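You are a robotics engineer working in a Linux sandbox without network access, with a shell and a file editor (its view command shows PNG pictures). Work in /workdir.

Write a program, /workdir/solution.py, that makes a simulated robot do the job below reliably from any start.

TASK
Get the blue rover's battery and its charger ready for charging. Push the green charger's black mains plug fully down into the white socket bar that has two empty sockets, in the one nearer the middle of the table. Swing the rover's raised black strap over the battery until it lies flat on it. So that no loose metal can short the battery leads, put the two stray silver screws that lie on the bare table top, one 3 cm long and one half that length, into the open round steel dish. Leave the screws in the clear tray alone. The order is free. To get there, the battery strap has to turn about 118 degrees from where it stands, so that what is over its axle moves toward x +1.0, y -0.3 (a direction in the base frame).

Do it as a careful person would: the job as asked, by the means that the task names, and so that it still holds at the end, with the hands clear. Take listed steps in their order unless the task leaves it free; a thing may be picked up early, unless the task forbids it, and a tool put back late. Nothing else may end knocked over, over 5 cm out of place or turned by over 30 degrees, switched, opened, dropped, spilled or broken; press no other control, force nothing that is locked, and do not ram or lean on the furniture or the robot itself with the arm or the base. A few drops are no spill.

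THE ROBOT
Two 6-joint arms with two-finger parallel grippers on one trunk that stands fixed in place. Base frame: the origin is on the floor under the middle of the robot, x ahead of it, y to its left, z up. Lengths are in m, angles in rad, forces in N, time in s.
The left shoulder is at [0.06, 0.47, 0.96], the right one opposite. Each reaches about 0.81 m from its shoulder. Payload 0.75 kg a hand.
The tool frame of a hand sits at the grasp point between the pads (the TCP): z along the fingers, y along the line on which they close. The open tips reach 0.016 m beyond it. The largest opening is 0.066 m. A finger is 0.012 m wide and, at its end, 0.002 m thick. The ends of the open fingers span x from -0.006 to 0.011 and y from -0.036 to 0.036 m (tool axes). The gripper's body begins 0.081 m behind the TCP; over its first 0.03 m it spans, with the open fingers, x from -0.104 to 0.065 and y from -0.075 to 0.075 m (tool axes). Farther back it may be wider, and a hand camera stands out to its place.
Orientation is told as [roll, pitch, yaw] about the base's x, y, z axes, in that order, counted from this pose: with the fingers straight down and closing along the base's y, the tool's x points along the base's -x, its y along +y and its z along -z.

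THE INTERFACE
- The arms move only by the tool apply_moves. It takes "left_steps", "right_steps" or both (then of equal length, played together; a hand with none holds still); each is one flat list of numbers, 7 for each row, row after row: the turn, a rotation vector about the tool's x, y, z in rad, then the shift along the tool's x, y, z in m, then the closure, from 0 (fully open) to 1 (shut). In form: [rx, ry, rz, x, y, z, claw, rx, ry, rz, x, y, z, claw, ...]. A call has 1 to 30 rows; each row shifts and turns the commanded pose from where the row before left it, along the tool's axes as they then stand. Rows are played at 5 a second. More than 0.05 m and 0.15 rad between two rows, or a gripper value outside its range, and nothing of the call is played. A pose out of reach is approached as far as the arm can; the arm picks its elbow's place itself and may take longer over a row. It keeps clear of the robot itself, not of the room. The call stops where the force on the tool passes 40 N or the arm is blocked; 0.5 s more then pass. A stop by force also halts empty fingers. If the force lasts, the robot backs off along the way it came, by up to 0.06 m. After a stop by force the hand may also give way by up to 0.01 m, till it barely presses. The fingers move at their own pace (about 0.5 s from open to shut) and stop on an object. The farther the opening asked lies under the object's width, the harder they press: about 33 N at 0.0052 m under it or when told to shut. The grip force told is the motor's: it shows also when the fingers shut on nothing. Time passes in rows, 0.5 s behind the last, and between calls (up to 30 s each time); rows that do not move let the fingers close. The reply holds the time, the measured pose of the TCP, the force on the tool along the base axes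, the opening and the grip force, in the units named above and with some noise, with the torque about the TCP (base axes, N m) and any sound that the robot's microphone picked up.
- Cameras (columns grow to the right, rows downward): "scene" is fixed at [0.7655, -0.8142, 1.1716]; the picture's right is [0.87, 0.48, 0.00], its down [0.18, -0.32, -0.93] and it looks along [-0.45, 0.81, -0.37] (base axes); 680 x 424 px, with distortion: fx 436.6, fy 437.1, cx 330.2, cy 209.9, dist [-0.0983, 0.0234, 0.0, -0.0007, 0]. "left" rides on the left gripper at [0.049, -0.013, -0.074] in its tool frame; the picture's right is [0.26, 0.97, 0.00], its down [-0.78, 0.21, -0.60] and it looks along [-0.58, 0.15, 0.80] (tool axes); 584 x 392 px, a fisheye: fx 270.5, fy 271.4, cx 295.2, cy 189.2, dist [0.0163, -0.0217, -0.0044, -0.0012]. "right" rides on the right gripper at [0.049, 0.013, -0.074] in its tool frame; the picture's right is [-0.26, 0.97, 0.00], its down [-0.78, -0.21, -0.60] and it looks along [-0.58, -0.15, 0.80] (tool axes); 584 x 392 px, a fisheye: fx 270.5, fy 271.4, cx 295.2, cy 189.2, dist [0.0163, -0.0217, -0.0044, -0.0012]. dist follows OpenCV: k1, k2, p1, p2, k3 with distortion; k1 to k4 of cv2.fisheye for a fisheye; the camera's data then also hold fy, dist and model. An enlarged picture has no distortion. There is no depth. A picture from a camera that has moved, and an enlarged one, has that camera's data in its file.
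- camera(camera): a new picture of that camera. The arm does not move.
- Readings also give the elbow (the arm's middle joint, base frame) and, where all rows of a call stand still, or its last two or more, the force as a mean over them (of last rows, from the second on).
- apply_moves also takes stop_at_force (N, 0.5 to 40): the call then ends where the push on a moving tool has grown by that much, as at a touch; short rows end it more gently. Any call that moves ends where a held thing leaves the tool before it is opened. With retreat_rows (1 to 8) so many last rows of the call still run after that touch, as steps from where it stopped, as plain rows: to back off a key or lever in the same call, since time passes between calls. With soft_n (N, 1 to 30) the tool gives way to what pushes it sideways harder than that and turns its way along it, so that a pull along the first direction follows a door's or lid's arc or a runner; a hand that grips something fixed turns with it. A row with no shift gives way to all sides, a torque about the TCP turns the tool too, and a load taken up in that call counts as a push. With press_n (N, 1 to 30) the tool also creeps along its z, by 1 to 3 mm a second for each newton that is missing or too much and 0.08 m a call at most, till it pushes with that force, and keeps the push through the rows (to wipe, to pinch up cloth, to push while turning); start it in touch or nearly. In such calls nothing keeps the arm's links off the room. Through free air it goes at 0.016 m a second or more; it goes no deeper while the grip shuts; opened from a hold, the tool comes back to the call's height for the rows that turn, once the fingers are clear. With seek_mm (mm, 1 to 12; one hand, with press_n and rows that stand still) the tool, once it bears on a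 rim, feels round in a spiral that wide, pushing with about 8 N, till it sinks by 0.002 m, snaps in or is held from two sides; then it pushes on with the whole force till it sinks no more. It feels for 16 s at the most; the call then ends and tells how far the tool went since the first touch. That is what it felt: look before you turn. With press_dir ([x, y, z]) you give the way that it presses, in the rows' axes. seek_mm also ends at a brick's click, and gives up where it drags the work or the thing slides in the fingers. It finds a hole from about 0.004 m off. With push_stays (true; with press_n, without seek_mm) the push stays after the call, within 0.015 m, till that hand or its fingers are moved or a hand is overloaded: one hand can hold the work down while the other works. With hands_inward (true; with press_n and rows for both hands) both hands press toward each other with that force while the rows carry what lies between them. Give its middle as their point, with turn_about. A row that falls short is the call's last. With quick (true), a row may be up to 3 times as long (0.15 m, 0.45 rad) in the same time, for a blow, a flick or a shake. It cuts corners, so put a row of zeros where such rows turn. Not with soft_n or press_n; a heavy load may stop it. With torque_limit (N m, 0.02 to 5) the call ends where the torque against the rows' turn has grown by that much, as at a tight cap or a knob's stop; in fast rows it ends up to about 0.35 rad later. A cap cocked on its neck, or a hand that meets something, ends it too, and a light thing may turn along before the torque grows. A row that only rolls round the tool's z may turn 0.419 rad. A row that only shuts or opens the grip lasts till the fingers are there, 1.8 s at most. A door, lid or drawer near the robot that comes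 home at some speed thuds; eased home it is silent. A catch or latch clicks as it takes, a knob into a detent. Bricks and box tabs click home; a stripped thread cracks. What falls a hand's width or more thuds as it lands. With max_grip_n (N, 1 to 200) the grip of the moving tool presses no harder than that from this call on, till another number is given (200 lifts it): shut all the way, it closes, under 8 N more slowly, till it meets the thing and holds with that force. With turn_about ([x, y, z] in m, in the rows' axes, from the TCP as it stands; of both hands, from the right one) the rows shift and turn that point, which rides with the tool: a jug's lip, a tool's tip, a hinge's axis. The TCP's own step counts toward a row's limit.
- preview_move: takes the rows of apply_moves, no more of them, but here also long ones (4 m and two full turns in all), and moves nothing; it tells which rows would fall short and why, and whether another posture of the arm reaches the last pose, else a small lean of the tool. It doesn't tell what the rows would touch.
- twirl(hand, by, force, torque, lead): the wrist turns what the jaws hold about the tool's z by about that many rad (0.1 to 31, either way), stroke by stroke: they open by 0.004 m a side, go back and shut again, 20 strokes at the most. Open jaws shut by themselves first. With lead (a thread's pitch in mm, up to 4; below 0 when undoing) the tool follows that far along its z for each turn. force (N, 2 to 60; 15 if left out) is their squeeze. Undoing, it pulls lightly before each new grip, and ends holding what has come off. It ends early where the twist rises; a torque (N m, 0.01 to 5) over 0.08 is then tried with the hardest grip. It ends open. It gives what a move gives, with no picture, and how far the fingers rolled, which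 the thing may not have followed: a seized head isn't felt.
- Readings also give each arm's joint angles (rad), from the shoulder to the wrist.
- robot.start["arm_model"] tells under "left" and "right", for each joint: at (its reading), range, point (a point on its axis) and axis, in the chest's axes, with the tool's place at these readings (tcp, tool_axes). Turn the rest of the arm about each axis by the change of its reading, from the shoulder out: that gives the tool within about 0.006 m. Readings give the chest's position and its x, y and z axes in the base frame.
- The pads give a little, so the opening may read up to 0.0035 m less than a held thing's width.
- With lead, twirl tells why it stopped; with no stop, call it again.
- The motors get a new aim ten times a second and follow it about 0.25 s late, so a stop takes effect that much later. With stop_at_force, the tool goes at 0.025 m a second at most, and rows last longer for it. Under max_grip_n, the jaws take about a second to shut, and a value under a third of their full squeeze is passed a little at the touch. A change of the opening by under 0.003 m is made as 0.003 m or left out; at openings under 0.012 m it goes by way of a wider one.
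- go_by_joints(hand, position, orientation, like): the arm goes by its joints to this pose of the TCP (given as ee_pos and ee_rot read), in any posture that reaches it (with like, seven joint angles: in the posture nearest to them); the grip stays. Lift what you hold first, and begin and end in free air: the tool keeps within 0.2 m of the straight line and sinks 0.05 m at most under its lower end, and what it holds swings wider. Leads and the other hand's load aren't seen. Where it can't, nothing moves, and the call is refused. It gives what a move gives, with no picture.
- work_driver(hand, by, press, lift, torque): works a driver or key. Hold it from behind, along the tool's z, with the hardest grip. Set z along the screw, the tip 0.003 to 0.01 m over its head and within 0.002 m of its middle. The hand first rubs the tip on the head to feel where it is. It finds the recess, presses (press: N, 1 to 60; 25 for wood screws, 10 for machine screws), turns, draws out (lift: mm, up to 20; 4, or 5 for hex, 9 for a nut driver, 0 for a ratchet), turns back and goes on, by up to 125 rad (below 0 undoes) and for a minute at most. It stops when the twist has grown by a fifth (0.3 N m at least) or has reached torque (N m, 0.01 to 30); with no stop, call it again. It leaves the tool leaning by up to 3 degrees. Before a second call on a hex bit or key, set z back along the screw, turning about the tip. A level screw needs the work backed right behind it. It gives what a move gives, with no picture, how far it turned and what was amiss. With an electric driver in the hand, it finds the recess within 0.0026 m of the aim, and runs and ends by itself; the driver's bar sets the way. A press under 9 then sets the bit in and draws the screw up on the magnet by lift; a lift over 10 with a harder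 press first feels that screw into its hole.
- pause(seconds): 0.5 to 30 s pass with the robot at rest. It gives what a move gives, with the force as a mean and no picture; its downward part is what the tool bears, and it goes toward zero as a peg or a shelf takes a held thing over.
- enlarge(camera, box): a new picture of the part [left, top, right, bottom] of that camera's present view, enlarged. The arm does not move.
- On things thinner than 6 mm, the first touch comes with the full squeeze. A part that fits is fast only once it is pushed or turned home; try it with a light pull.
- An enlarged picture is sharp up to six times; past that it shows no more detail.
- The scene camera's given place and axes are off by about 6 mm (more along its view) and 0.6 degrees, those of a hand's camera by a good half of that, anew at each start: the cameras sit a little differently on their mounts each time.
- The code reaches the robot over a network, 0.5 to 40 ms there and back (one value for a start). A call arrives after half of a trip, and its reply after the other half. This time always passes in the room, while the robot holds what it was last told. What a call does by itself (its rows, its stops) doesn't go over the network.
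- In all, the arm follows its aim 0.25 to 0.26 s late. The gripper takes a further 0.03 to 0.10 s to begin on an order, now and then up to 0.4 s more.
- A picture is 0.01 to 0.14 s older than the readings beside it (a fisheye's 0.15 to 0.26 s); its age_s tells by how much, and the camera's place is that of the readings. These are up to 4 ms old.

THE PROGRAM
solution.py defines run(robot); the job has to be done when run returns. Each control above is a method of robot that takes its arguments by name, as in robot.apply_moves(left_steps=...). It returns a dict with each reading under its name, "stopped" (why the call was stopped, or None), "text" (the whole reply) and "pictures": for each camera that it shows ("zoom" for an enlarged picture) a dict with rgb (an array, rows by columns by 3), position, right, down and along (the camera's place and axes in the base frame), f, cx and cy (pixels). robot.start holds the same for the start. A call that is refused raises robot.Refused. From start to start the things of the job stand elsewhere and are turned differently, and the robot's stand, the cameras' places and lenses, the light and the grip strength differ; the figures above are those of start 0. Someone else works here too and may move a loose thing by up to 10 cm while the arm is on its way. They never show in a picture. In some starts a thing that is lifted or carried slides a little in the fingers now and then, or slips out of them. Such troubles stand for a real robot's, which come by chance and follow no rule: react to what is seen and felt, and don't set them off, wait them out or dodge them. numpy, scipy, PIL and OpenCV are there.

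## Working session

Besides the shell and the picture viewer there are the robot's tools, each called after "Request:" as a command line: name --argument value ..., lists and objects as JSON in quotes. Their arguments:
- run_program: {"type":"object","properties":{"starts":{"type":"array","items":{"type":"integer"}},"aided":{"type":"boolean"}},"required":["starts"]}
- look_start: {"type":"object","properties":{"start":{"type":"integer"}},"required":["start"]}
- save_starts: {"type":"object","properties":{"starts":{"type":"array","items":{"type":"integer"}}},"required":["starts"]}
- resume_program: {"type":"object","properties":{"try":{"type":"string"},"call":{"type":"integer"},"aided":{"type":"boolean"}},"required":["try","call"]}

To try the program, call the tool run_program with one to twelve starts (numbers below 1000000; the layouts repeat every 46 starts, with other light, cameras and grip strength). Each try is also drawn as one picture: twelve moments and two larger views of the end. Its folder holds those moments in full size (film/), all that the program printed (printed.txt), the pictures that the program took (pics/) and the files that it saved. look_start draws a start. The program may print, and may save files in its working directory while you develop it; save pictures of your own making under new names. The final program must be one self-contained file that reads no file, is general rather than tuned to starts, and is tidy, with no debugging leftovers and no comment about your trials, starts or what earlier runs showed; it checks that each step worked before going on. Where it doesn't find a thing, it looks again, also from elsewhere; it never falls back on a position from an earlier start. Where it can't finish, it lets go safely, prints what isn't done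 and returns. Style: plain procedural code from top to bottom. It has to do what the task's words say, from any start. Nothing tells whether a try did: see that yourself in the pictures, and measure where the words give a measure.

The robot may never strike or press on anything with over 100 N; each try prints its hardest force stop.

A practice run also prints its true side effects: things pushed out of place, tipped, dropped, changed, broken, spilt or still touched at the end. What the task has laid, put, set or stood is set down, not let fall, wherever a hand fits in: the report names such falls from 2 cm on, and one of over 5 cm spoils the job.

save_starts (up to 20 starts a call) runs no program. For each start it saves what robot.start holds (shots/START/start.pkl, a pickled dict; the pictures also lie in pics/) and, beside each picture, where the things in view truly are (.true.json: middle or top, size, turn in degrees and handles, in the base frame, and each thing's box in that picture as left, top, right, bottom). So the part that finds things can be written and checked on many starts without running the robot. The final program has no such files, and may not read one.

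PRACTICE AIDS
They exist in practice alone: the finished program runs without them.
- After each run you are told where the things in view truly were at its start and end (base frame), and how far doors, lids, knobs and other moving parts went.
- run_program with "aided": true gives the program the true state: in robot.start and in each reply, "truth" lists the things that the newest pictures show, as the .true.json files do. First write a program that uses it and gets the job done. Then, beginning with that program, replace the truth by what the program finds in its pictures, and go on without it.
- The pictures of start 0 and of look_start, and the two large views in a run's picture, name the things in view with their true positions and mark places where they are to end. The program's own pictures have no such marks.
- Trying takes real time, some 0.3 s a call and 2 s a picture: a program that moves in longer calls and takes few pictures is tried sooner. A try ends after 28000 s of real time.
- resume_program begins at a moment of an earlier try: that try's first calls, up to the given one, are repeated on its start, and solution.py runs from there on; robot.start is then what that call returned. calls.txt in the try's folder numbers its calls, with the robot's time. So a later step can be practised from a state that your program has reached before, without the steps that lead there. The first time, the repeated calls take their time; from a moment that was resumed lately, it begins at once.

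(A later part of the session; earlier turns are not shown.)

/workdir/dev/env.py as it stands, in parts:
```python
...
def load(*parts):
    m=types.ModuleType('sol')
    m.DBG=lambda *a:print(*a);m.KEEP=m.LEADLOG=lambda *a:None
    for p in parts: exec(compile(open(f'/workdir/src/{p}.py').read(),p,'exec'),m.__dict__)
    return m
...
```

```bash
cd /workdir && cat src/b_calib.py src/c_find.py
```

```text
# ---------------------------------------------------------------- calibration

def grey(rgb):
    return rgb.mean(axis=2, dtype=np.float32)


def tamed(miss):
    """Misses as they count in a robust fit: large ones hardly more than moderate ones."""
    return np.sign(miss) * np.sqrt(np.log1p(miss ** 2))


def finger_corners(shots):
    """The pixels of the open fingers' near corners. The fingers are what stays dark in all pictures."""
    brightest = np.max([grey(shot.rgb) for shot in shots], axis=0)
    height, width = brightest.shape
    level = 0.62 * np.median(brightest[height // 8:height // 2, width // 3:2 * width // 3])
    fine = cv2.resize(brightest, None, fx=4, fy=4, interpolation=cv2.INTER_CUBIC)[:height * 3]
    dark = cv2.morphologyEx((fine < level).astype(np.uint8), cv2.MORPH_OPEN, np.ones((3, 3)))
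    labels = ndimage.label(dark)[0]
    rows, columns = np.nonzero(np.isin(labels, labels[-1]) & (labels > 0))
    pixels = (np.column_stack([columns, rows]) + 0.5) / 4 - 0.5
    corners = []
    for side in (-1, 1):
        inward = side * (width / 2 - pixels[:, 0])
        near = pixels[(-130 < inward) & (inward < 0) & (pixels[:, 1] > 70)]
        corners.append(near[np.argsort(near @ [side * 0.7, 1.0])[:3]].mean(axis=0))
    return np.array(corners)


def features(shot, middle):
    """SIFT points of a picture, taken from its view from above: their places there, rays and descriptors."""
    grid = level_grid(middle, 0.3, 0.0008)
    pixels = project(shot, grid).astype(np.float32)
    above = cv2.cvtColor(sample(shot.rgb, pixels), cv2.COLOR_RGB2GRAY)
    usable = np.uint8(shown(shot, grid) & (np.linalg.norm(grid - shot.eye, axis=-1) < 0.55))
    points, descriptors = cv2.SIFT_create(1500, contrastThreshold=0.02).detectAndCompute(
        above, cv2.erode(usable, np.ones((13, 13))))
    places = np.array([point.pt for point in points])
    return places * 0.0008, local_rays(shot, sample(pixels, places[None])[0]), descriptors


def matched_rays(shots, middle):
    """For points seen in two pictures: both pictures' numbers and both rays."""
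    found = [features(shot, middle) for shot in shots]
    numbers, rays = [], []
    for i, j in zip(*np.triu_indices(len(shots), 1)):
        pairs = np.array([(best.queryIdx, best.trainIdx)
                          for best, second in cv2.BFMatcher().knnMatch(found[i][2], found[j][2], k=2)
                          if best.distance < 0.7 * second.distance], int).reshape(-1, 2)
        pairs = pairs[np.linalg.norm(found[i][0][pairs[:, 0]] - found[j][0][pairs[:, 1]], axis=1) < 0.07]
        if len(pairs) >= 8:
            pairs = pairs[::len(pairs) // 80 + 1]
            numbers += [(i, j)] * len(pairs)
            rays += list(np.stack([found[i][1][pairs[:, 0]], found[j][1][pairs[:, 1]]], axis=1))
    return np.array(numbers), np.array(rays)


def calibrate(arm, shots, middle):
    """Finds the joints' offsets and the camera's seat that make all pictures agree."""
    corners = finger_corners(shots)
    numbers, rays = matched_rays(shots, middle)
    seat, seat_axes = arm.mount
    corner_points = np.array([FINGER_CORNER * [1, side, 1] for side in (-1, 1)])
    spread = np.r_[[0.03] * 6, [0.004] * 3, [0.006] * 3, [0.0015] * 6 * len(shots)]

    def mount(x):
        return seat + x[6:9], turn(x[9:12]) @ seat_axes

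    def misses(x):
        place, axes = mount(x)
        hands = [forward(arm, shot.readings + x[:6] + play) for shot, play in zip(shots, x[12:].reshape(-1, 6))]
        eyes = np.array([tip + rot @ place for tip, rot in hands])[numbers]
        sights = np.einsum("npij,npj->npi", np.array([rot @ axes for _, rot in hands])[numbers], rays)
        across = np.cross(unit(eyes[:, 1] - eyes[:, 0])[:, None], sights)
        return np.sum(across[:, 0] * sights[:, 1], axis=1) / np.sqrt(np.sum(across ** 2, axis=(1, 2))) * shots[0].focal[0]

    def residuals(y, scale):
        x = np.r_[y, np.zeros(len(spread) - len(y))] * spread
        place, axes = mount(x)
        seen = to_pixels(shots[0], (corner_points - place) @ axes)
        return np.r_[0.7 * tamed(misses(x) / scale), 4 * tamed((seen - corners).ravel() / (4 * scale)), y]

    y = np.zeros(12)
    for scale in (10.0, 3.0, 1.0):
        y = least_squares(residuals, y, args=(scale,), max_nfev=15).x
    x = least_squares(residuals, np.r_[y, np.zeros(6 * len(shots))], args=(0.5,), max_nfev=10).x * spread
    arm.aim = arm.aim + x[:6] - arm.offset
    arm.offset, arm.mount = x[:6], mount(x)
    arm.dbg = dict(x=x, y=y*spread[:12], n=len(numbers), med=np.median(np.abs(misses(x))), corners=corners)
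    return np.mean(np.abs(misses(x)) < 1.0) > 0.5


def level_arm(arm, shots, landmark, height):
    """Corrects the shoulder's offset, which the pictures alone hardly tell, by a landmark's known height."""
    tilt = np.eye(6)[1] * (landmark[2] - height) / np.linalg.norm((landmark - arm.shoulder)[:2])
    DBG('level', arm.name, landmark[2] - height)
    arm.offset, arm.aim = arm.offset + tilt, arm.aim + tilt
    for shot in shots:
        place_camera(arm, shot)


# ---------------------------------------------------------------- finding things

def merged_from_above(shots, grid):
    """The median of several pictures on a level grid: sharp for what lies at the grid's height."""
    views = [from_above(shot, grid) for shot in shots]
    count = np.sum([seen for _, seen in views], axis=0)
    ordered = np.sort([np.where(seen[..., None], rgb, 255) for rgb, seen in views], axis=0)
    return np.take_along_axis(ordered, (count // 2)[None, ..., None], axis=0)[0] * (count > 0)[..., None].astype(np.uint8)


def lifted_into_focus(shots, point, radius):
    """The point moved up or down to where the pictures agree best on the flat patch around it."""
    rises = np.arange(-0.014, 0.0141, 0.0005)
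    patch = level_grid(point, radius, 0.0007)
    useful = [shot for shot in shots if from_above(shot, patch)[1].all()]
    if len(useful) < 2:
        return point
    agreement = []
    for rise in rises:
        views = np.array([grey(from_above(shot, patch + UP * rise)[0]).ravel() for shot in useful])
        agreement.append(np.linalg.norm(unit(views - views.mean(axis=1, keepdims=True)).sum(axis=0)))
    return point + UP * rises[np.argmax(ndimage.gaussian_filter1d(agreement, 2))]


def meeting_point(eyes, points):
    """The point nearest to all the lines from the eyes through the points."""
    rays = unit(np.subtract(points, eyes))
    across = np.eye(3) - rays[:, :, None] * rays[:, None, :]
    return np.linalg.lstsq(across.sum(axis=0), np.einsum("nij,nj->i", across, eyes), rcond=None)[0]


def disc(radius, cell):
    size = 2 * int(round(radius / cell)) + 1
    return cv2.getStructuringElement(cv2.MORPH_ELLIPSE, (size, size))


def peaks(score, radius, least):
    """Rows and columns of the local maxima, best first."""
    found = np.argwhere((score >= ndimage.maximum_filter(score, 2 * radius + 1)) & (score > least))
    return [tuple(place) for place in found[np.argsort(-score[tuple(found.T)])]]


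def is_green(rgb):
    return (rgb[..., 1] > 1.2 * rgb[..., 0] + 2) & (rgb[..., 1] > 1.05 * rgb[..., 2])


def find_battery(shots, middle):
    """Where the green and white halves of the battery's label meet, and the direction toward the white."""
    cell = 0.0015
    grid = level_grid(np.array([*middle[:2], BATTERY_TOP]), 0.27, cell)
    rgb = merged_from_above(shots, grid)
    white = np.float32((rgb.min(axis=2) > 0.7 * rgb.max(axis=2)) & (grey(rgb) > 0.55 * np.percentile(grey(rgb), 98)))
    green = np.float32(is_green(rgb))
    offsets = level_grid(np.zeros(3), 0.09, cell)
    best = 1.3, None
    for angle in np.radians(np.arange(0, 360, 2)):
        score = 0
        for mask, length in ((white, LABEL_WHITE), (green, -LABEL_GREEN)):
            beyond = np.maximum(np.abs(offsets @ along(angle) - length / 2) - abs(length) / 2,
                                np.abs(offsets @ along(angle + np.pi / 2)) - LABEL_WIDTH / 2)
            inside, border = beyond < 0, (0 <= beyond) & (beyond < 0.006)
            score = score + cv2.filter2D(mask, -1, inside / inside.sum() - border / border.sum())
        if score.max() > best[0]:
            best = score.max(), (grid.reshape(-1, 3)[score.argmax()], along(angle))
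    return best[1]


def find_sockets(shot, middle, half, cell):
    """Pairs of dark holes in a plain bright face: each pair's middle and direction."""
    grid = level_grid(np.array([*middle[:2], SOCKET_FACE]), half, cell)
    rgb, seen = from_above(shot, grid)
    image = cv2.GaussianBlur(grey(rgb), (0, 0), 0.0004 / cell) + 1
    face = cv2.morphologyEx(image, cv2.MORPH_CLOSE, np.ones(disc(0.005, cell).shape))
    darkness = np.where(seen & (face > 0.35 * np.percentile(face, 90)), 1 - image / face, -1)
    holes = []
    for place in peaks(cv2.GaussianBlur(darkness, (0, 0), 0.0012 / cell), int(0.004 / cell), 0.2):
        window = tuple(slice(max(k - int(0.008 / cell), 0), k + int(0.008 / cell) + 1) for k in place)
        distance = np.linalg.norm(grid[window] - grid[place], axis=-1)
        if np.abs(darkness[window][(0.0055 < distance) & (distance < 0.008)]).max() < 0.3 * darkness[place]:
            weight = np.maximum(darkness[window] - 0.4 * darkness[place], 0) * (distance < 0.005)
            holes.append(np.tensordot(weight, grid[window], 2) / weight.sum())
    return [((a + b) / 2, unit(b - a)) for k, a in enumerate(holes) for b in holes[:k]
            if abs(np.linalg.norm(b - a) - PIN_SPACING) < 0.002]


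def edge_directions(image, blur, faint):
    """The slopes of an image as complex numbers of twice their angle: of size one, unless they are faint."""
    smooth = cv2.GaussianBlur(image, (0, 0), blur)
    slope = np.gradient(smooth, axis=1) + 1j * np.gradient(smooth, axis=0)
    return slope ** 2 / (np.abs(slope) ** 2 + faint ** 2)


def find_dish(shots, middle, half):
    """The centre of the dish's rim: a circle of its size whose edge shows all the way round."""
    cell = 0.001
    grid = level_grid(np.array([*middle[:2], DISH_RIM]), half + DISH_RADIUS + 0.01, cell)
    offsets = level_grid(np.zeros(3), DISH_RADIUS + 0.004, cell)
    ring = np.exp(-((np.linalg.norm(offsets, axis=-1) - DISH_RADIUS) / 0.001) ** 2)
    votes = looks = 0
    for shot in shots:
        rgb, seen = from_above(shot, grid)
        edge = edge_directions(np.log(grey(rgb) + 20), 0.7, 0.02) * seen
        angle = 2 * np.arctan2(offsets[..., 1], offsets[..., 0])
        votes += cv2.filter2D(edge.real, -1, ring * np.cos(angle)) + cv2.filter2D(edge.imag, -1, ring * np.sin(angle))
        looks += cv2.filter2D(seen.astype(np.float32), -1, ring)
    score = votes / np.maximum(looks, 0.8 * ring.sum()) * (np.abs(grid - middle)[..., :2].max(axis=-1) < half)
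    best = np.unravel_index(score.argmax(), score.shape)
    DBG('dish', grid[best], score[best])
    return grid[best] if score[best] > 0.47 else None


def steel_marks(shot, grid):
    """Maps on a level grid: likeness to a small steel part, unlikeness to bare table, and the direction of edges."""
    cell = np.linalg.norm(grid[0, 1] - grid[0, 0])
    rgb, seen = from_above(shot, grid)
    fine = np.log(cv2.GaussianBlur(np.float32(rgb), (0, 0), 0.6) + 8)
    ground = cv2.medianBlur(rgb, 2 * int(0.007 / cell) + 1) + np.float32(8)
    tint = cv2.GaussianBlur(fine - np.log(ground), (0, 0), 0.0003 / cell)
    contrast = np.clip(cv2.morphologyEx(grey(fine), cv2.MORPH_GRADIENT, disc(0.0008, cell)) / 0.5, 0, 1)
    bluish = np.clip((tint[..., 2] - tint[..., 0]) / 0.06, -1, 1)
    coloured = np.clip((np.ptp(tint, axis=2) - 0.25) / 0.15, 0, 1)
    black = np.clip((-0.8 - grey(tint)) / 0.3, 0, 1)
    bare = seen & (grey(ground) > 0.27 * np.percentile(grey(shot.rgb), 85))
    steel = (0.65 * contrast + 0.35 * bluish - 1.5 * np.maximum(coloured, 0.6 * black)) * bare
    grain = edge_directions(grey(fine), 0.0002 / cell, 75 * cell) * bare
    return np.float32([steel, np.where(bare, contrast, 1), grain.real, grain.imag])


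def screw_match(marks, cell, length, yaw):
    """How well a screw with its head toward yaw explains the marks round each cell."""
    steel, clutter, *grain = marks
    offsets = level_grid(np.zeros(3), length / 2 + 0.006, cell)
    ahead, aside = offsets @ along(yaw), np.abs(offsets @ along(yaw + np.pi / 2))
    off_shaft = np.maximum(np.abs(ahead + 0.0014) - length / 2 + 0.0014, aside - 0.0017)
    outside = np.minimum(off_shaft, np.maximum(np.abs(ahead - length / 2 + 0.0014) - 0.0014, aside - 0.003))
    shaft, body = np.clip(0.5 - off_shaft / cell, 0, 1), np.clip(0.5 - outside / cell, 0, 1)
    border = (0.0015 < outside) & (outside < 0.0045)
    ends = border & (aside < 0.002)
    lengthwise = -grain[0] * np.cos(2 * yaw) - grain[1] * np.sin(2 * yaw)
    return (0.6 * cv2.filter2D(steel, -1, body / body.sum())
            + 0.5 * cv2.filter2D(np.float32(lengthwise), -1, shaft / shaft.sum() - 0.7 * ends / ends.sum())
            - 0.7 * cv2.filter2D(clutter, -1, 0.7 * border / border.sum() + 0.3 * ends / ends.sum()))


def lone_marks(shot):
    """Marks of about a screw's size that lie by themselves on the table: each one's place and likeness to steel."""
    middle = on_level(shot, np.array(shot.rgb.shape[1::-1]) / 2, TABLE + 0.002)
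    grid = level_grid(middle, 0.17, 0.0005)
    steel, clutter = steel_marks(shot, grid)[:2]
    marks = []
    for level in (0.2, 0.35, 0.55, 0.85):
        labels = ndimage.label(cv2.morphologyEx(np.uint8(clutter > level), cv2.MORPH_CLOSE, disc(0.001, 0.0005)))[0]
        for label, box in enumerate(ndimage.find_objects(labels), 1):
            if 18 <= max(labels[box].shape) <= 80:
                window = tuple(slice(max(part.start - 14, 0), part.stop + 14) for part in box)
                gap = ndimage.distance_transform_edt(labels[window] != label, 0.0005)
                points = grid[window][gap == 0]
                width, length = np.sqrt(12 * np.abs(np.linalg.eigvalsh(np.cov(points[:, :2].T))))
                if 0.009 < length < 0.04 and 0.0025 < width < 0.012:
                    around = np.percentile(clutter[window][(0.002 < gap) & (gap < 0.006)], 93)
                    marks.append((points.mean(axis=0), np.mean(steel[window][gap == 0]) - around))
    return marks


def screw_candidates(shots):
    """Places that may hold a screw, first those that several pictures agree on."""
    views = [lone_marks(shot) for shot in shots]
    rated = [(place, sum(max([0] + [likeness * np.exp(-(np.linalg.norm(other - place) / 0.005) ** 2)
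                                    for other, likeness in view]) for view in views))
             for view in views for place, likeness in view if likeness > 0.05]
    found = []
    for place, _ in sorted(rated, key=lambda mark: -mark[1]):
        if all(np.linalg.norm(place - other) > 0.018 for other in found):
            found.append(place)
    return found


def find_screw(shots, middle, half):
    """The screw that close pictures show near a place: its name, centre and the yaw of its head."""
    fine = level_grid(np.array([*middle[:2], TABLE + 0.002]), half + 0.02, 0.00025)
    grid, near = fine[::2, ::2], np.abs(fine - middle)[::2, ::2, :2].max(axis=-1) < half
    views = [[cv2.GaussianBlur(mark, (3, 3), 0)[::2, ::2] for mark in steel_marks(shot, fine)] for shot in shots]
    marks = np.mean(views, axis=0)
    best = SimpleNamespace(score=-1)
    for name, yaw in product(SCREWS, np.arange(60) * np.pi / 30):
        score = screw_match(marks, 0.0005, SCREWS[name], yaw) * near
        if score.max() > best.score:
            best = SimpleNamespace(name=name, yaw=yaw, score=score.max(), centre=grid.reshape(-1, 3)[score.argmax()])
    close = np.linalg.norm(grid - best.centre, axis=-1) < 0.002
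    best.least = min(screw_match(view, 0.0005, SCREWS[best.name], best.yaw)[close].max() for view in views)
    KEEP('screw', shots, middle, half, best)
    DBG('screw', best.name, best.centre, round(np.degrees(best.yaw)), best.score, best.least)
    return best if best.score > 0.3 and best.least > 0.15 else None


def plug_candidates(shots, middle, half):
    """Places of colourless dark lumps of the plug's size, on the table or on the socket bar, best first."""
    cell, found = 0.002, []
    radius = np.linalg.norm(level_grid(np.zeros(3), 0.05, cell), axis=-1)
    core, border = radius < 0.016, (0.033 < radius) & (radius < 0.046)
    for ground in (TABLE, SOCKET_FACE):
        grid = level_grid(np.array([*middle[:2], ground + 0.032]), half, cell)
        rgb = merged_from_above(shots, grid).astype(np.float32)
        dark = np.float32(grey(rgb) < 0.4 * np.percentile(grey(rgb), 70))
        coloured = np.float32(np.ptp(rgb, axis=2) > 0.45 * rgb.max(axis=2) + 10)
        score = (cv2.filter2D(dark - coloured, -1, core / core.sum())
                 - cv2.filter2D(dark + coloured, -1, border / border.sum()))
        found += [(score[place] - 5 * (ground - TABLE), grid[place]) for place in peaks(score, 15, 0.3)]
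    return [place for _, place in sorted(found, key=lambda lump: -lump[0])]


def brightness(shot):
    """The picture in grey, as a share of what its bright parts show."""
    image = cv2.GaussianBlur(grey(shot.rgb), (0, 0), 1.0)
    return image / np.percentile(image, 85)


def outline_rays(shot, middle):
    """Rays along the sharp edges near a point that have something thick and dark on its side."""
    image = brightness(shot)
    slope = np.stack([cv2.Sobel(np.log(image + 0.08), -1, *way) / 8 for way in ((1, 0), (0, 1))], axis=-1)
    ridges = cv2.Canny(*np.int16(np.moveaxis(slope, -1, 0) * 1000), 45, 70, L2gradient=True) > 0
    if not ridges.any():
        return np.zeros((0, 3))
    pixels, outwards = np.argwhere(ridges)[:, ::-1], unit(slope[ridges])
    millimetre = shot.focal[0] * 0.001 / np.linalg.norm(middle - shot.eye)
    within = pixels[:, None] - outwards[:, None] * np.arange(2, 12)[:, None] * millimetre
    thick = np.sort(sample(image, within), axis=1)[:, -3] < 0.52
    offset = pixels - project(shot, middle)
    facing = np.sum(unit(offset) * outwards, axis=1) > 0.45
    pixels = pixels[thick & facing & (np.linalg.norm(offset, axis=1) < 42 * millimetre)]
    rays = local_rays(shot, np.random.default_rng(0).permutation(pixels)) @ shot.axes.T
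    return rays[shown(shot, shot.eye + rays)][:200]


def plug_gaps(centre, rot, eyes, rays):
    """How far each ray passes outside the plug's rounded body."""
    starts, ways = (eyes - centre) @ rot, rays @ rot
    edge_normals = unit(np.cross(ways[:, None], np.eye(3)) + 1e-12)
    first = unit(np.cross(ways, [0.3, 0.5, 0.7]))[:, None]
    angles = np.linspace(0, np.pi, 14, endpoint=False)[:, None]
    normals = np.hstack([edge_normals, first * np.cos(angles) + np.cross(ways[:, None], first) * np.sin(angles)])
    reach = np.abs(normals) @ (PLUG_HALF - PLUG_ROUNDING) + PLUG_ROUNDING
    return np.max(np.abs(np.einsum("nkj,nj->nk", normals, starts)) - reach, axis=1)


def fit_plug(eyes, rays, centre, rot, spread):
    """Fits the plug's body to its outline, from a pose that is known to within spread (shift, then turn).

    The fit's support is the share of the body's outline that was seen.
    """
    def moved(y):
        return centre + rot @ (y * spread)[:3], rot @ turn((y * spread)[3:])

    def residuals(y, scale):
        return np.r_[0.5 * tamed(plug_gaps(*moved(y), eyes, rays) / scale), y]

    y = np.zeros(6)
    for scale in (0.004, 0.0015, 0.0005):
        fit = least_squares(residuals, y, args=(scale,), max_nfev=10)
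        y = fit.x
    centre, rot = moved(y)
    views, view = np.unique(eyes, axis=0, return_inverse=True)
    sector = heading_of((rays - unit(centre - eyes)).T) // (np.pi / 10) + 20 * view.ravel()
    support = len(set(sector[np.abs(plug_gaps(centre, rot, eyes, rays)) < 0.001])) / (20 * len(views))
    return SimpleNamespace(centre=centre, rot=rot, cost=fit.cost, support=support)


def darkness_at(shots, plug, points):
    """The share of some points of the plug's own frame that the pictures show as dark."""
    places = (plug.centre + points @ plug.rot.T)[None]
    return np.mean([sample(brightness(shot), project(shot, places)) < 0.45 for shot in shots])


def find_plug(shots, middle):
    """The plug's pose: x along its row of pins, the cord toward -y, the pins toward -z."""
    outlines = [outline_rays(shot, middle) for shot in shots]
    eyes = np.repeat([shot.eye for shot in shots], [len(rays) for rays in outlines], axis=0)
    rays = np.vstack(outlines)
    if len(rays) < 60 * len(shots):
        return None
    spread = np.array([0.02] * 3 + [0.5] * 3)
    plug = min((fit_plug(eyes[::3], rays[::3], middle, turn(UP * yaw), spread) for yaw in np.arange(4) * np.pi / 4),
               key=lambda fit: fit.cost)
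    sleeve = np.array([[x, -y, z] for x, z in ((-0.003, 0), (0.003, 0), (0, -0.003), (0, 0.003)) for y in (0.024, 0.028, 0.032)])
    turned = [fit_plug(eyes, rays, plug.centre, plug.rot @ turn(UP * k * np.pi / 2), spread) for k in range(4)]
    plug = max(turned, key=lambda fit: darkness_at(shots, fit, sleeve) - fit.cost / len(rays))
    KEEP('plug', shots, middle, plug)
    DBG('plug', plug.centre, np.degrees(Rotation.from_matrix(plug.rot).as_euler('ZYX')).round(1), plug.support)
    return plug
```

```bash
cd /workdir && cat src/d_strap.py src/e_plug.py; cat dev/show.sh dev/env.py dev/mont.py
```

```text
# ---------------------------------------------------------------- getting to know the bench

# Places to look at: x, y, height, the hand's twist and its sideways lean.
LEFT_TOUR = [(0.40, 0.10, 0.78, 0.3, 0.0), (0.55, 0.08, 0.78, -0.5, -0.2), (0.55, 0.20, 0.84, 1.0, 0.25),
             (0.55, 0.32, 0.84, 1.5, -0.2), (0.42, 0.34, 0.84, 0.5, 0.3), (0.45, 0.28, 0.88, -0.6, -0.3),
             (0.62, 0.28, 0.85, -1.1, 0.2), (0.58, 0.50, 0.84, 0.0, -0.25), (0.50, 0.27, 0.84, 0.3, 0.0)]
RIGHT_TOUR = [(0.42, -0.10, 0.74, 0.0, 0.25), (0.42, -0.26, 0.74, -1.0, -0.2), (0.42, -0.42, 0.74, 0.2, 0.3),
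              (0.56, -0.42, 0.74, 1.2, -0.25), (0.70, -0.42, 0.74, 0.3, 0.2), (0.70, -0.26, 0.74, -0.7, 0.0),
              (0.56, -0.26, 0.74, -1.3, 0.3), (0.56, -0.10, 0.74, 0.0, -0.3), (0.70, -0.10, 0.74, 0.7, 0.2),
              (0.66, 0.04, 0.74, 0.0, 0.0), (0.52, 0.04, 0.74, 1.0, 0.2)]


AROUND = [(0.0, 0.0), (0.5, 0.45), (-0.5, -0.45)]


def tour(arm, places, twist_sign=1, enlarged=False):
    shots = []
    for *point, twist, sideways in places:
        goal = stance(arm, np.array(point), 0.29, twist * twist_sign, sideways * twist_sign)
        if goal is not None:
            travel(arm, *goal)
            shots.append(zoom(arm, np.array(point), 0.145) if enlarged else look(arm))
    return shots


def circle(point):
    """A short tour round one place."""
    return [(*point[:2], TABLE, twist, 0.7 * sideways) for twist, sideways in AROUND]


def calibrated_tour(arm, places):
    """Tours the bench until the arm is calibrated, and returns the pictures."""
    shots = []
    for twist_sign in (1, -1):
        shots += tour(arm, places, twist_sign)
        if calibrate(arm, shots, np.mean(places, axis=0)[:3] + UP * 0.01):
            return [place_camera(arm, shot) for shot in shots]
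    raise Trouble(f"the {arm.name} hand's pictures do not fit together")


def close_looks(arm, point, radius, distance, angles=AROUND):
    """Enlarged pictures of a place from several sides."""
    shots = []
    for twist, sideways in angles:
        goal = stance(arm, point, distance, twist, sideways) or stance(arm, point, distance + 0.06, twist, sideways)
        if goal is not None:
            travel(arm, *goal)
            shots.append(zoom(arm, point, radius))
    return shots


def within_reach(arm, point):
    return 0.25 < np.linalg.norm((point - arm.shoulder)[:2]) < FARTHEST


def park(arm):
    """Takes the hand aside, clear of the bench's things and of the other arm."""
    rise(arm)
    tip, rot = forward(arm, arm.aim)
    swing(arm, tip + way_back(rot) * max(0.93 - tip[2], 0.0), rot)
    travel(arm, np.array([0.33, -0.45 * arm.side, 1.03]), FINGERS_DOWN)


# ---------------------------------------------------------------- the strap

def upright_enough(arm, points, yaw):
    """The most upright hand at this yaw that reaches all these points."""
    for lean in np.arange(0.25, 0.9, 0.05):
        rot = leaning(arm, points[0], yaw, lean)
        if all(reachable(arm, point, rot) for point in points):
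            return rot
    raise Trouble("out of reach")


def push_strap(arm, hinge, across, depth):
    """Comes down behind the strap, sweeps it over with the fingertips and presses it flat. Tells how low they got."""
    behind = hinge - across * 0.052 + UP * 0.033
    arc = [hinge + 0.033 * (across * np.cos(angle) + UP * np.sin(angle)) for angle in np.radians([90, 65, 40, 20])]
    pressed = hinge + across * 0.033 - UP * depth
    rot = upright_enough(arm, [behind, behind + UP * 0.06, pressed, pressed + UP * 0.07], heading_of(across))
    centred = -rot @ PAD_MIDDLE
    travel(arm, behind + centred + UP * 0.06, rot)
    set_fingers(arm, 0.006)
    settle(arm, 0.002)
    if glide(arm, behind + centred, step=0.015) and all(glide(arm, point + centred, step=0.008, free=False) for point in arc):
        glide(arm, pressed + centred, step=0.004, free=False, rest=3)
    height = pose(arm)[0][2] - hinge[2]
    glide(arm, pose(arm)[0] * [1, 1, 0] + UP * (hinge[2] + 0.065), step=0.015)
    set_fingers(arm, FULL_OPENING)
    return height


def strap_is_flat(arm, hinge, across):
    """True if, seen from all sides, no green of the label shows where the flat strap lies."""
    band = hinge + np.linspace(0.012, 0.04, 15)[:, None, None] * across + np.linspace(-0.004, 0.004, 5)[:, None] * np.cross(UP, across)
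    shots = close_looks(arm, hinge + across * 0.025, 0.06, 0.24)
    green = [np.mean(is_green(sample(shot.rgb, project(shot, band)))) for shot in shots]
    KEEP('strap', shots, hinge, across)
    DBG('strap green', np.array(green))
    return len(shots) > 1 and max(green) < 0.1


def fold_strap(arm):
    shots = calibrated_tour(arm, LEFT_TOUR)
    for attempt in range(4):
        battery = find_battery(shots, np.mean(LEFT_TOUR, axis=0))
        if battery is not None:
            level_arm(arm, shots, lifted_into_focus(shots, battery[0] + battery[1] * LABEL_WHITE / 2, 0.018), BATTERY_TOP)
            seam, lengthwise = find_battery(shots, battery[0]) or battery
            across = np.cross(lengthwise, UP)
            hinge = seam + lengthwise * HINGE_ALONG + across * HINGE_ACROSS
            height = push_strap(arm, hinge, across, 0.008 + 0.003 * attempt)
            DBG('strap height', height)
            if strap_is_flat(arm, hinge, across) and height < 0.011:
                return
        shots = tour(arm, LEFT_TOUR, (-1) ** (attempt + 1))
    raise Trouble("the battery was not found" if battery is None else "the strap does not lie flat")


# ---------------------------------------------------------------- the plug

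PLUG_LIFT = 0.036


def measure_socket(shots, guess):
    """The middle of the socket near a place and the direction of its row of holes, if two pictures show it."""
    found = [(shot.eye, *pair) for shot in shots for pair in find_sockets(shot, guess, 0.035, 0.0002)[:1]]
    if len(found) < 2:
        return None
    eyes, centres, rows = np.swapaxes(found, 0, 1)
    return SimpleNamespace(centre=meeting_point(eyes, centres), row=unit(np.sign(rows @ rows[0]) @ rows))


def locate_socket(arm, shots):
    """Finds the bar's two empty sockets and measures the one that is nearer the table's middle."""
    for twist_sign in (-1, 1, -1):
        seen = np.array([centre for shot in shots for centre, _ in find_sockets(shot, np.array([0.45, -0.3]), 0.28, 0.0008)])
        agreed = [centre for centre in seen if np.sum(np.linalg.norm(seen - centre, axis=1) < 0.015) >= 2]
        paired = [centre for centre in agreed if np.any(np.abs(np.linalg.norm(seen - centre, axis=1) - 0.1) < 0.04)]
        DBG('sockets', len(seen), len(agreed), len(paired))
        if paired:
            guess = max(paired, key=lambda centre: centre[1])
            close = close_looks(arm, guess, 0.04, 0.19)
            socket = measure_socket(close, guess)
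            if socket is not None:
                level_arm(arm, shots + close, socket.centre, SOCKET_FACE)
                return measure_socket(close, guess) or socket
        shots += tour(arm, RIGHT_TOUR, twist_sign, enlarged=True)
    raise Trouble("the socket was not found")


def locate_plug(arm, shots, socket, middle, half):
    """Has a close look at what may be the plug in these pictures."""
    on_bench = [place for place in plug_candidates(shots, middle, half)
                if within_reach(arm, place) and place[0] > socket.centre[0] - 0.05]
    for guess in on_bench[:4]:
        close = close_looks(arm, guess, 0.055, 0.22)
        plug = find_plug(close, guess) if len(close) > 1 else None
        if plug is not None and 0.006 < np.linalg.norm(plug.centre - guess) < 0.04:
            plug = find_plug(close, plug.centre)
        if plug is not None and plug.support > 0.7 and TABLE + 0.008 < plug.centre[2] < SOCKET_FACE + 0.042:
            return plug
    return None


def seated_pose(socket):
    """The plug's centre and axes when it is fully home, with its cord toward the table, where it has slack."""
    return socket.centre + UP * 0.012, turn(UP * heading_of(socket.row * np.sign(socket.row[1])))


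def hand_for(hold, centre, rot):
    """The hand's pose that brings the held plug to this pose."""
    hand = rot @ hold.rot.T
    return centre - hand @ hold.centre, hand


def plan_plug(arm, plug, seat):
    """The best way to take the plug: the hand's pose, and the plug's place in the hand."""
    plans = []
    for flip, pitch, roll in product((0, np.pi), np.arange(-8, 9) * 0.1, np.arange(-3, 4) * 0.08):
        in_hand = (turn(X * pitch) @ turn(UP * flip) @ FINGERS_DOWN @ turn(UP * np.pi / 2)).T
        hold = SimpleNamespace(centre=PAD_MIDDLE - UP * 0.004, rot=in_hand)
        grasp, plugged = hand_for(hold, plug.centre, plug.rot @ turn(Y * roll)), hand_for(hold, *seat)
        leans = np.arccos(np.clip([-grasp[1][2, 2], -plugged[1][2, 2]], -1, 1))
        if leans.max() < 0.85 and all(reachable(arm, tip + UP * up, rot) for tip, rot in (grasp, plugged) for up in (-0.005, 0.06)):
            first, last = inverse(arm, *grasp)[5], inverse(arm, *plugged)[5]
            cost = leans @ [1, 1.5] + 3 * abs(roll) + 0.2 * abs(last - first - 0.3) + 0.1 * (abs(first) + abs(last))
            plans.append((cost, grasp, hold))
    if not plans:
        raise Trouble("the plug lies where it cannot be taken")
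    return min(plans, key=lambda plan: plan[0])[1:]


def refit_plug(shot, centre, rot, spread):
    plug = fit_plug(shot.eye[None], outline_rays(shot, centre), centre, rot, np.array(spread))
    KEEP('refit', shot, centre, plug)
    DBG('refit', ((plug.centre - centre) @ rot * 1000).round(1), np.degrees(turn_vector(rot.T @ plug.rot)).round(1), plug.support)
    return plug


def plug_in_hand(arm, hold, play):
    """Measures how the plug sits between the fingers; play is how far it may have swivelled there."""
    tip, rot = pose(arm)
    shot = zoom(arm, tip + rot @ hold.centre, 0.042)
    tip, rot = shot.hand
    plug = refit_plug(shot, tip + rot @ hold.centre, rot @ hold.rot, [0.0005, 0.003, 0.003, play, 0.01, 0.01])
    return hold if plug.support < 0.3 else SimpleNamespace(centre=rot.T @ (plug.centre - tip), rot=rot.T @ plug.rot)


def holds_plug(arm):
    return arm.closure == 1 and 0.03 < opening(arm) < 0.04


def take_plug(arm, plug, tip, rot):
    """Grips the plug at this pose of the hand, after a last look at it."""
    travel(arm, tip - rot[:, 2] * 0.05, rot)
    settle(arm)
    again = refit_plug(zoom(arm, plug.centre, 0.05), plug.centre, plug.rot, [0.002] * 3 + [0.02] * 3)
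    if again.support < 0.6 or np.linalg.norm(again.centre - plug.centre) > 0.006:
        raise Trouble("the plug was not where it had been seen")
    set_fingers(arm, 0.05)
    if not glide(arm, tip + again.centre - plug.centre, step=0.01):
        raise Trouble("the way to the plug was blocked")
    settle(arm)
    set_fingers(arm, 0.0)
    if not holds_plug(arm):
        raise Trouble("the plug was not gripped")


def carry_plug(arm, tip, rot, step, **options):
    glide(arm, tip, rot, step=step, **options)
    if not holds_plug(arm):
        raise Trouble("the plug slipped from the fingers")


def push_home(arm, tip, carried):
    """Pushes down ever harder, till the plug snaps home or the robot's force limit is reached."""
    arm.heard = ""
    for depth in (0.004, 0.009, 0.013, 0.017, 0.022):
        free = glide(arm, tip - UP * depth, step=0.002, free=False)
        STATE(arm, 'push %.1f %s' % ((pose(arm)[0] - tip)[2] * 1000, arm.heard))
        if "snap" in arm.heard or not free or carried and not holds_plug(arm):
            break
    left = (pose(arm)[0] - tip)[2]
    glide(arm, tip + UP * left, step=0.004, free=False)
    return "snap" in arm.heard and left < 0.005, left


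def find_holes(arm, hold, seat):
    """Lowers the pins onto the holes, a little elsewhere each time, till they sink in. Tells the hand's goal."""
    for attempt, (across, lengthwise) in enumerate([(0, 0), (0, 0), (0, 1.5), (0, -1.5), (1.3, 0), (-1.3, 0), (0, 3), (0, -3)]):
        tip, rot = hand_for(hold, *seat)
        carry_plug(arm, tip + UP * PLUG_LIFT, rot, 0.012)
        hold = plug_in_hand(arm, hold, 0.1 if attempt else 0.05)
        tip, rot = hand_for(hold, *seat)
        tip = tip + seat[1] @ [across, lengthwise, 0] * 0.001
        carry_plug(arm, tip + UP * (PIN_LENGTH + 0.003), rot, 0.004)
        settle(arm, 0.0006)
        STATE(arm, 'above')
        carry_plug(arm, tip + UP * 0.009, rot, 0.002, free=False, rest=1)
        STATE(arm, 'in %.1f' % ((pose(arm)[0] - tip)[2] * 1000))
        if (pose(arm)[0] - tip)[2] < 0.0155:
            return tip
    raise Trouble("the pins did not find the holes")


def insert_plug(arm, hold, seat):
    """Brings the plug in nose first, so that its cord trails behind. True if it snapped home in the hand."""
    for _ in range(3):
        tip, rot = hand_for(hold, *seat)
        carry_plug(arm, forward(arm, arm.aim)[0] * [1, 1, 0] + UP * (tip[2] + PLUG_LIFT), None, 0.008)
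        carry_plug(arm, tip + UP * PLUG_LIFT + seat[1] @ [0.04, -0.1, 0], rot, 0.02)
        snapped, left = push_home(arm, find_holes(arm, hold, seat), True)
        if snapped or left < 0.001:
            return snapped
    raise Trouble("the plug did not go fully home")


def press_plug(arm, socket):
    """Pushes on the plug's back with the fingertips. True if it snaps home or lies that low already."""
    rot = leaning(arm, socket.centre, 0.0)
    back = socket.centre + UP * 0.024 - rot @ PAD_MIDDLE
    travel(arm, back + UP * 0.02, rot)
    set_fingers(arm, 0.012)
    settle(arm)
    snapped, left = push_home(arm, back, False)
    return snapped or -0.005 < left < 0.0015


def plug_once(arm, plug, socket):
    seat = seated_pose(socket)
    if np.linalg.norm(plug.centre - seat[0]) < 0.006 and press_plug(arm, socket):
        return
    let_go(arm)
    grasp, hold = plan_plug(arm, plug, seat)
    DBG('plug grasp', inverse(arm, *grasp).round(2), inverse(arm, *hand_for(hold, *seat)).round(2))
    take_plug(arm, plug, *grasp)
    try:
        snapped = insert_plug(arm, hold, seat)
    except Trouble:
        if holds_plug(arm):
            travel(arm, *grasp)
        raise
    let_go(arm)
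    if not snapped and not press_plug(arm, socket):
        raise Trouble("the plug did not go fully home")


def let_go(arm):
    """Opens the fingers enough to free what they hold, and wide once they are up."""
    if arm.closure == 1 and opening(arm) > 0.0005:
        set_fingers(arm, opening(arm) + 0.012)
    rise(arm)
    set_fingers(arm, FULL_OPENING)


def plug_in(arm, shots, socket):
    middle, half = np.array([0.53, -0.23, TABLE]), 0.22
    for attempt in range(7):
        plug = locate_plug(arm, shots, socket, middle, half)
        try:
            if plug is None:
                raise Trouble("the plug was not found")
            return plug_once(arm, plug, socket)
        except Trouble as trouble:
            DBG('TROUBLE', trouble)
            reason, last_place = trouble, pose(arm)[0]
        finally:
            let_go(arm)
        if plug is None:
            middle, half = np.array([0.53, -0.23, TABLE]), 0.27
            shots = tour(arm, RIGHT_TOUR, (-1) ** attempt)
        else:
            middle, half = last_place, 0.15
            shots = tour(arm, circle(middle))
    raise reason
# compact view of a run's log:  show.sh DIR [pattern to drop]
sed -E 's/ None$//; s/ tip \[[^]]*\]//; s/ +/ /g' /workdir/runs/$1/dbg.txt | grep -vE "${2:-^$}" | cut -c1-130
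import sys,pickle,time,glob,os,types
sys.path.insert(0,'/workdir/dev')
import numpy as np
np.set_printoptions(linewidth=200,suppress=True,precision=2)
def load(*parts):
    m=types.ModuleType('sol')
    m.DBG=lambda *a:print(*a);m.KEEP=m.LEADLOG=lambda *a:None
    for p in parts: exec(compile(open(f'/workdir/src/{p}.py').read(),p,'exec'),m.__dict__)
    return m
def fake(m,start,name):
    return m.new_arm(types.SimpleNamespace(start=start),name)
def gauge(m,T,sock):
    """maps true points into the arm's frame, by a yaw about the shoulder"""
    sh=T['right'].shoulder;t=np.array(T['truth']['socket']['centre'])
    R=m.turn(m.UP*(m.heading_of(sock-sh)-m.heading_of(t-sh)))
    return lambda p:sh+R@(np.array(p)-sh)
import sys
from PIL import Image, ImageDraw
def mont(out,files,cols=2,scale=1.0):
    ims=[Image.open(f).convert('RGB') for f in files]
    if scale!=1: ims=[i.resize((int(i.width*scale),int(i.height*scale)),Image.LANCZOS) for i in ims]
    w=max(i.width for i in ims);h=max(i.height for i in ims)
    rows=(len(ims)+cols-1)//cols
    m=Image.new('RGB',(w*cols,h*rows))
    d=ImageDraw.Draw(m)
    for k,i in enumerate(ims):
        m.paste(i,(w*(k%cols),h*(k//cols)))
        d.text((w*(k%cols)+2,h*(k//cols)+2),'/'.join(files[k].split('/')[-3::2]),fill=(0,255,0))
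    m.save(out)
if __name__=='__main__':
    mont(sys.argv[1],sys.argv[4:],int(sys.argv[2]),float(sys.argv[3]))
```

```bash
cd /workdir && sh dev/show.sh 013_start1 'screw (long|short)|dish|plug|refit|push|above| in ' | sed -n 1,110p; ls runs/013_start1/pics | grep -i zoom | wc -l; grep -n "scene" runs/013_start1/calls.txt | head -40
```

```text
37 sockets 5 5 5
46 level right 0.0001
128 lean [0. 0.] [0.29 0.83 1.31 0. 1. 0.71]
138 over screw err [0.2 0.3 0.6] F [5.0, 1.8, 5.7] w 0.0129
139 touch 2.3 err [0.9 0.8 0.3] F [5.3, 2.4, 5.4] w 0.0129
140 touch 0.6 err [0.2 0.4 0.6] F [7.0, 2.7, 7.3] w 0.0129
141 touch 0.5 err [0.6 0.5 2.5] F [4.9, 1.4, 10.3] w 0.0129
142 touch 0.4 err [0.9 0.6 4.4] F [1.9, 0.9, 12.6] w 0.0129
143 true short screw [0.552, -0.317, 0.742] 160.0 6
144 soft err [1.5 0.9 4.3] F [-3.4, 0.0, 11.4] w 0.0053
145 shut 0.4 err [1.5 0.9 4.4] F [-3.3, 0.0, 11.5] w 0.0048
146 true short screw [0.552, -0.316, 0.745] 156.0 16
147 lifted err [-1.4 -0.8 -0.6] F [-1.8, -0.8, -10.3] w 0.0048
170 lean [-20. -18.] [ 0.57 1.16 0.72 0.27 0.84 -1.31]
180 over screw err [0.6 0.3 1.2] F [5.6, 3.7, 4.8] w 0.0134
181 touch 1.2 err [ 1.1 -0.7 -0.8] F [10.7, 5.7, 8.0] w 0.0134
182 touch 1.2 err [ 1.5 -0.5 1.2] F [17.4, 10.9, 9.9] w 0.0137
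183 touch 1.2 err [ 1.8 -0.4 3.2] F [8.3, 3.9, 10.2] w 0.0137
184 touch 1.1 err [ 2.2 -0.2 5.1] F [17.3, 9.8, 11.7] w 0.014
185 true long screw [0.609, -0.078, 0.742] -84.0 3
186 soft err [3.9 1.3 8.1] F [3.8, 2.2, 10.6] w 0.0
187 shut 5.7 err [4. 1.4 8.1] F [3.3, 2.6, 9.3] w 0.0
188 true long screw [0.615, -0.075, 0.742] -76.0 3
189 lifted err [-0.7 0.3 -1.1] F [28.0, 18.4, -8.2] w 0.0
189 TROUBLE the long screw was not gripped
209 lean [ 7. 25.] [ 0.62 1.16 0.73 -0. 0.81 1.85]
218 over screw err [-2.2 -1.2 -4.6] F [7.6, 5.7, 4.1] w 0.0126
219 touch 2.6 err [-0.7 0.2 0.6] F [-28.8, -19.0, 6.0] w 0.0126
220 true long screw [0.614, -0.075, 0.742] -74.0 60
221 soft err [-0.9 -1.5 -1.9] F [-17.8, -12.6, 6.0] w 0.0
222 shut 1.7 err [-0.9 -1.5 -1.9] F [-17.0, -12.4, 5.8] w 0.0
223 true long screw [0.621, -0.072, 0.742] -76.0 3
224 lifted err [ 0.8 -1. 0.2] F [28.4, 19.7, -6.4] w 0.0
224 TROUBLE the long screw was not gripped
244 lean [-10. -27.] [ 0.63 1.16 0.72 -0.01 0.75 -1.19]
258 over screw err [-1.3 0.3 -3.3] F [3.5, 3.6, 4.4] w 0.0134
259 touch 4.1 err [1. 2.4 2.1] F [-27.2, -18.5, 6.2] w 0.0134
260 true long screw [0.622, -0.072, 0.742] -76.0 3
261 soft err [1.3 2.8 1.9] F [20.2, 14.9, 5.3] w 0.0
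262 shut 5.9 err [1.2 2.8 1.9] F [17.7, 14.0, 6.4] w 0.0
263 true long screw [0.626, -0.071, 0.742] -78.0 57
264 lifted err [-2. -1. -2.8] F [27.3, 19.4, -7.9] w 0.0
264 TROUBLE the long screw was not gripped
284 lean [-19. -26.] [ 0.56 1.16 0.75 0.3 0.71 -1.48]
293 over screw err [-0.3 0.7 0.3] F [5.9, 3.6, 5.3] w 0.0126
294 touch 1.7 err [ 0.1 -0.7 -0.3] F [5.6, 3.1, 4.3] w 0.0126
295 touch 1.5 err [ 0.5 -0.6 1.5] F [5.8, 3.9, 6.7] w 0.0129
296 touch 1.5 err [ 0.7 -0.4 3.5] F [-3.2, -1.5, 9.5] w 0.0129
297 true long screw [0.626, -0.071, 0.742] -78.0 60
298 soft err [ 2.8 -0.1 5.5] F [1.0, 0.6, 9.0] w 0.0
299 shut 5.3 err [ 2.9 -0.1 5.5] F [0.4, 0.3, 8.1] w 0.0
300 true long screw [0.631, -0.07, 0.742] -73.0 60
301 lifted err [ 0.3 -1.3 -0.6] F [27.0, 16.6, -8.5] w 0.0
301 TROUBLE the long screw was not gripped
330 lean [-12. -29.] [ 0.58 1.17 0.73 0.16 0.7 -1.46]
339 over screw err [-1.4 2.7 0.3] F [-1.2, -1.3, 4.7] w 0.0134
340 touch 1.4 err [-1.6 1.8 -0.6] F [-16.5, -8.2, 4.1] w 0.0134
341 touch 1.3 err [-1.3 1.7 1.3] F [-13.3, -6.9, 6.4] w 0.0134
342 touch 1.3 err [-1. 1.9 3.3] F [-9.9, -4.7, 9.4] w 0.0134
343 true long screw [0.631, -0.07, 0.742] -73.0 60
344 soft err [1.4 1.2 4.6] F [-10.5, -5.6, 7.6] w 0.0
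345 shut 4.6 err [1.5 1.1 4.6] F [-8.6, -5.7, 8.2] w 0.0
346 true long screw [0.635, -0.068, 0.742] -60.0 59
347 lifted err [ 1.1 -1.3 0.7] F [25.9, 16.8, -8.3] w 0.0
347 TROUBLE the long screw was not gripped
526 lean [-1. 34.] [0.6 1.15 0.8 0.01 0.59 1.54]
538 over screw err [-1.1 -0.3 -1.2] F [-3.3, -0.5, 5.4] w 0.0132
539 touch 5.6 err [1.4 1.6 3.6] F [-10.8, -5.9, 5.3] w 0.0132
540 true long screw [0.635, -0.068, 0.742] -60.0 60
541 soft err [ 0.2 -0.2 0.1] F [-6.6, -4.4, 4.8] w 0.0
542 shut 3.8 err [ 0.3 -0.2 0. ] F [-6.9, -4.0, 5.7] w 0.0
543 true long screw [0.634, -0.068, 0.742] -58.0 60
544 lifted err [-0.3 -0.6 -1. ] F [23.5, 17.2, -8.9] w 0.0
544 TROUBLE the long screw was not gripped
564 lean [ -2. -34.] [ 0.61 1.14 0.81 -0. 0.59 -1.5 ]
580 over screw err [0.3 1. 1.2] F [2.9, 3.0, 5.0] w 0.0129
581 touch 1.2 err [-0.3 0.9 -0.8] F [17.0, 14.5, 4.8] w 0.0126
582 touch 1.2 err [-0. 1.1 1.2] F [16.0, 12.9, 6.7] w 0.0126
583 touch 1.2 err [0.3 1.3 3.2] F [10.9, 8.8, 10.1] w 0.0129
584 touch 1.2 err [0.5 1.5 5.2] F [4.6, 5.2, 9.9] w 0.0129
585 true long screw [0.634, -0.069, 0.742] -57.0 60
586 soft err [0.3 1.8 5.1] F [-3.3, -0.5, 8.7] w 0.0
587 shut 1.7 err [0.4 1.1 3.9] F [-2.6, -0.3, 8.4] w 0.0
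588 true long screw [0.638, -0.064, 0.742] -40.0 60
589 lifted err [-0.3 -2.6 -2.7] F [23.8, 16.8, -8.6] w 0.0
589 TROUBLE the long screw was not gripped
609 lean [-17. 33.] [ 0.65 1.16 0.79 -0.35 0.57 1.63]
622 over screw err [ 0. -0.4 0.2] F [5.2, 5.2, 4.5] w 0.0134
623 touch 1.6 err [-0.7 -0.8 -0.4] F [-11.6, -10.6, 8.6] w 0.0134
624 touch 1.5 err [-0.4 -0.6 1.5] F [-6.5, -6.6, 8.6] w 0.0134
625 touch 1.5 err [-0.1 -0.4 3.5] F [-13.3, -12.7, 12.4] w 0.0134
626 true long screw [0.638, -0.064, 0.742] -40.0 60
627 soft err [0.6 1.2 3.9] F [-19.0, -16.2, 9.4] w 0.0034
628 shut 4.0 err [0.5 1.5 3.8] F [-20.8, -17.0, 8.5] w 0.0028
629 true long screw [0.64, -0.06, 0.742] -35.0 61
630 lifted err [-1.8 1.2 0.1] F [23.6, 19.3, -9.0] w 0.0028
308
```

```bash
cd /workdir && ls runs/013_start1/pics | sed -n 1,40p; sed -n 180,192p runs/013_start1/calls.txt | cut -c1-200; python3 - <<'E'
import json,glob
for f in sorted(glob.glob('/workdir/runs/013_start1/pics/*.json')):
    j=json.load(open(f))
    if 'true' in f: continue
    p=j.get('position')
    if p and abs(p[1]+0.81)<0.08: print(f.split('/')[-1],end=' ')
E
```

```text
000_left.json
000_left.png
000_right.json
000_right.png
000_scene.json
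000_scene.png
008_right.json
008_right.png
012_right.json
012_right.png
016_right.json
016_right.png
019_right.json
019_right.png
023_right.json
023_right.png
027_right.json
027_right.png
030_right.json
030_right.png
034_right.json
034_right.png
038_right.json
038_right.png
041_right.json
041_right.png
045_right.json
045_right.png
049_zoom.json
049_zoom.png
052_zoom.json
052_zoom.png
056_zoom.json
056_zoom.png
060_zoom.json
060_zoom.png
063_zoom.json
063_zoom.png
067_zoom.json
067_zoom.png
180 282.3 s apply_moves
181 283.2 s apply_moves
182 284.0 s apply_moves
183 284.7 s apply_moves
184 285.4 s apply_moves
185 285.4 s enlarge
186 287.7 s apply_moves
187 289.0 s apply_moves
188 289.0 s enlarge
189 291.6 s apply_moves
190 293.3 s apply_moves
191 295.0 s apply_moves
192 298.7 s apply_moves
000_scene.json 169_zoom.json 172_zoom.json 215_zoom.json 218_zoom.json 253_zoom.json 256_zoom.json 296_zoom.json 299_zoom.json 335_zoom.json 339_zoom.json 384_zoom.json 387_zoom.json 590_zoom.json 593_zoom.json 636_zoom.json 639_zoom.json 678_zoom.json 681_zoom.json 
```

```bash
cd /workdir && P=runs/013_start1/pics; python3 dev/mont.py dev/a.png 4 0.6 $P/169_zoom.png $P/172_zoom.png $P/215_zoom.png $P/218_zoom.png $P/335_zoom.png $P/339_zoom.png $P/384_zoom.png $P/387_zoom.png $P/636_zoom.png $P/639_zoom.png $P/678_zoom.png $P/681_zoom.png; python3 -c "
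from PIL import Image; print(Image.open('/workdir/dev/a.png').size)"
```

```text
(1632, 759)
```

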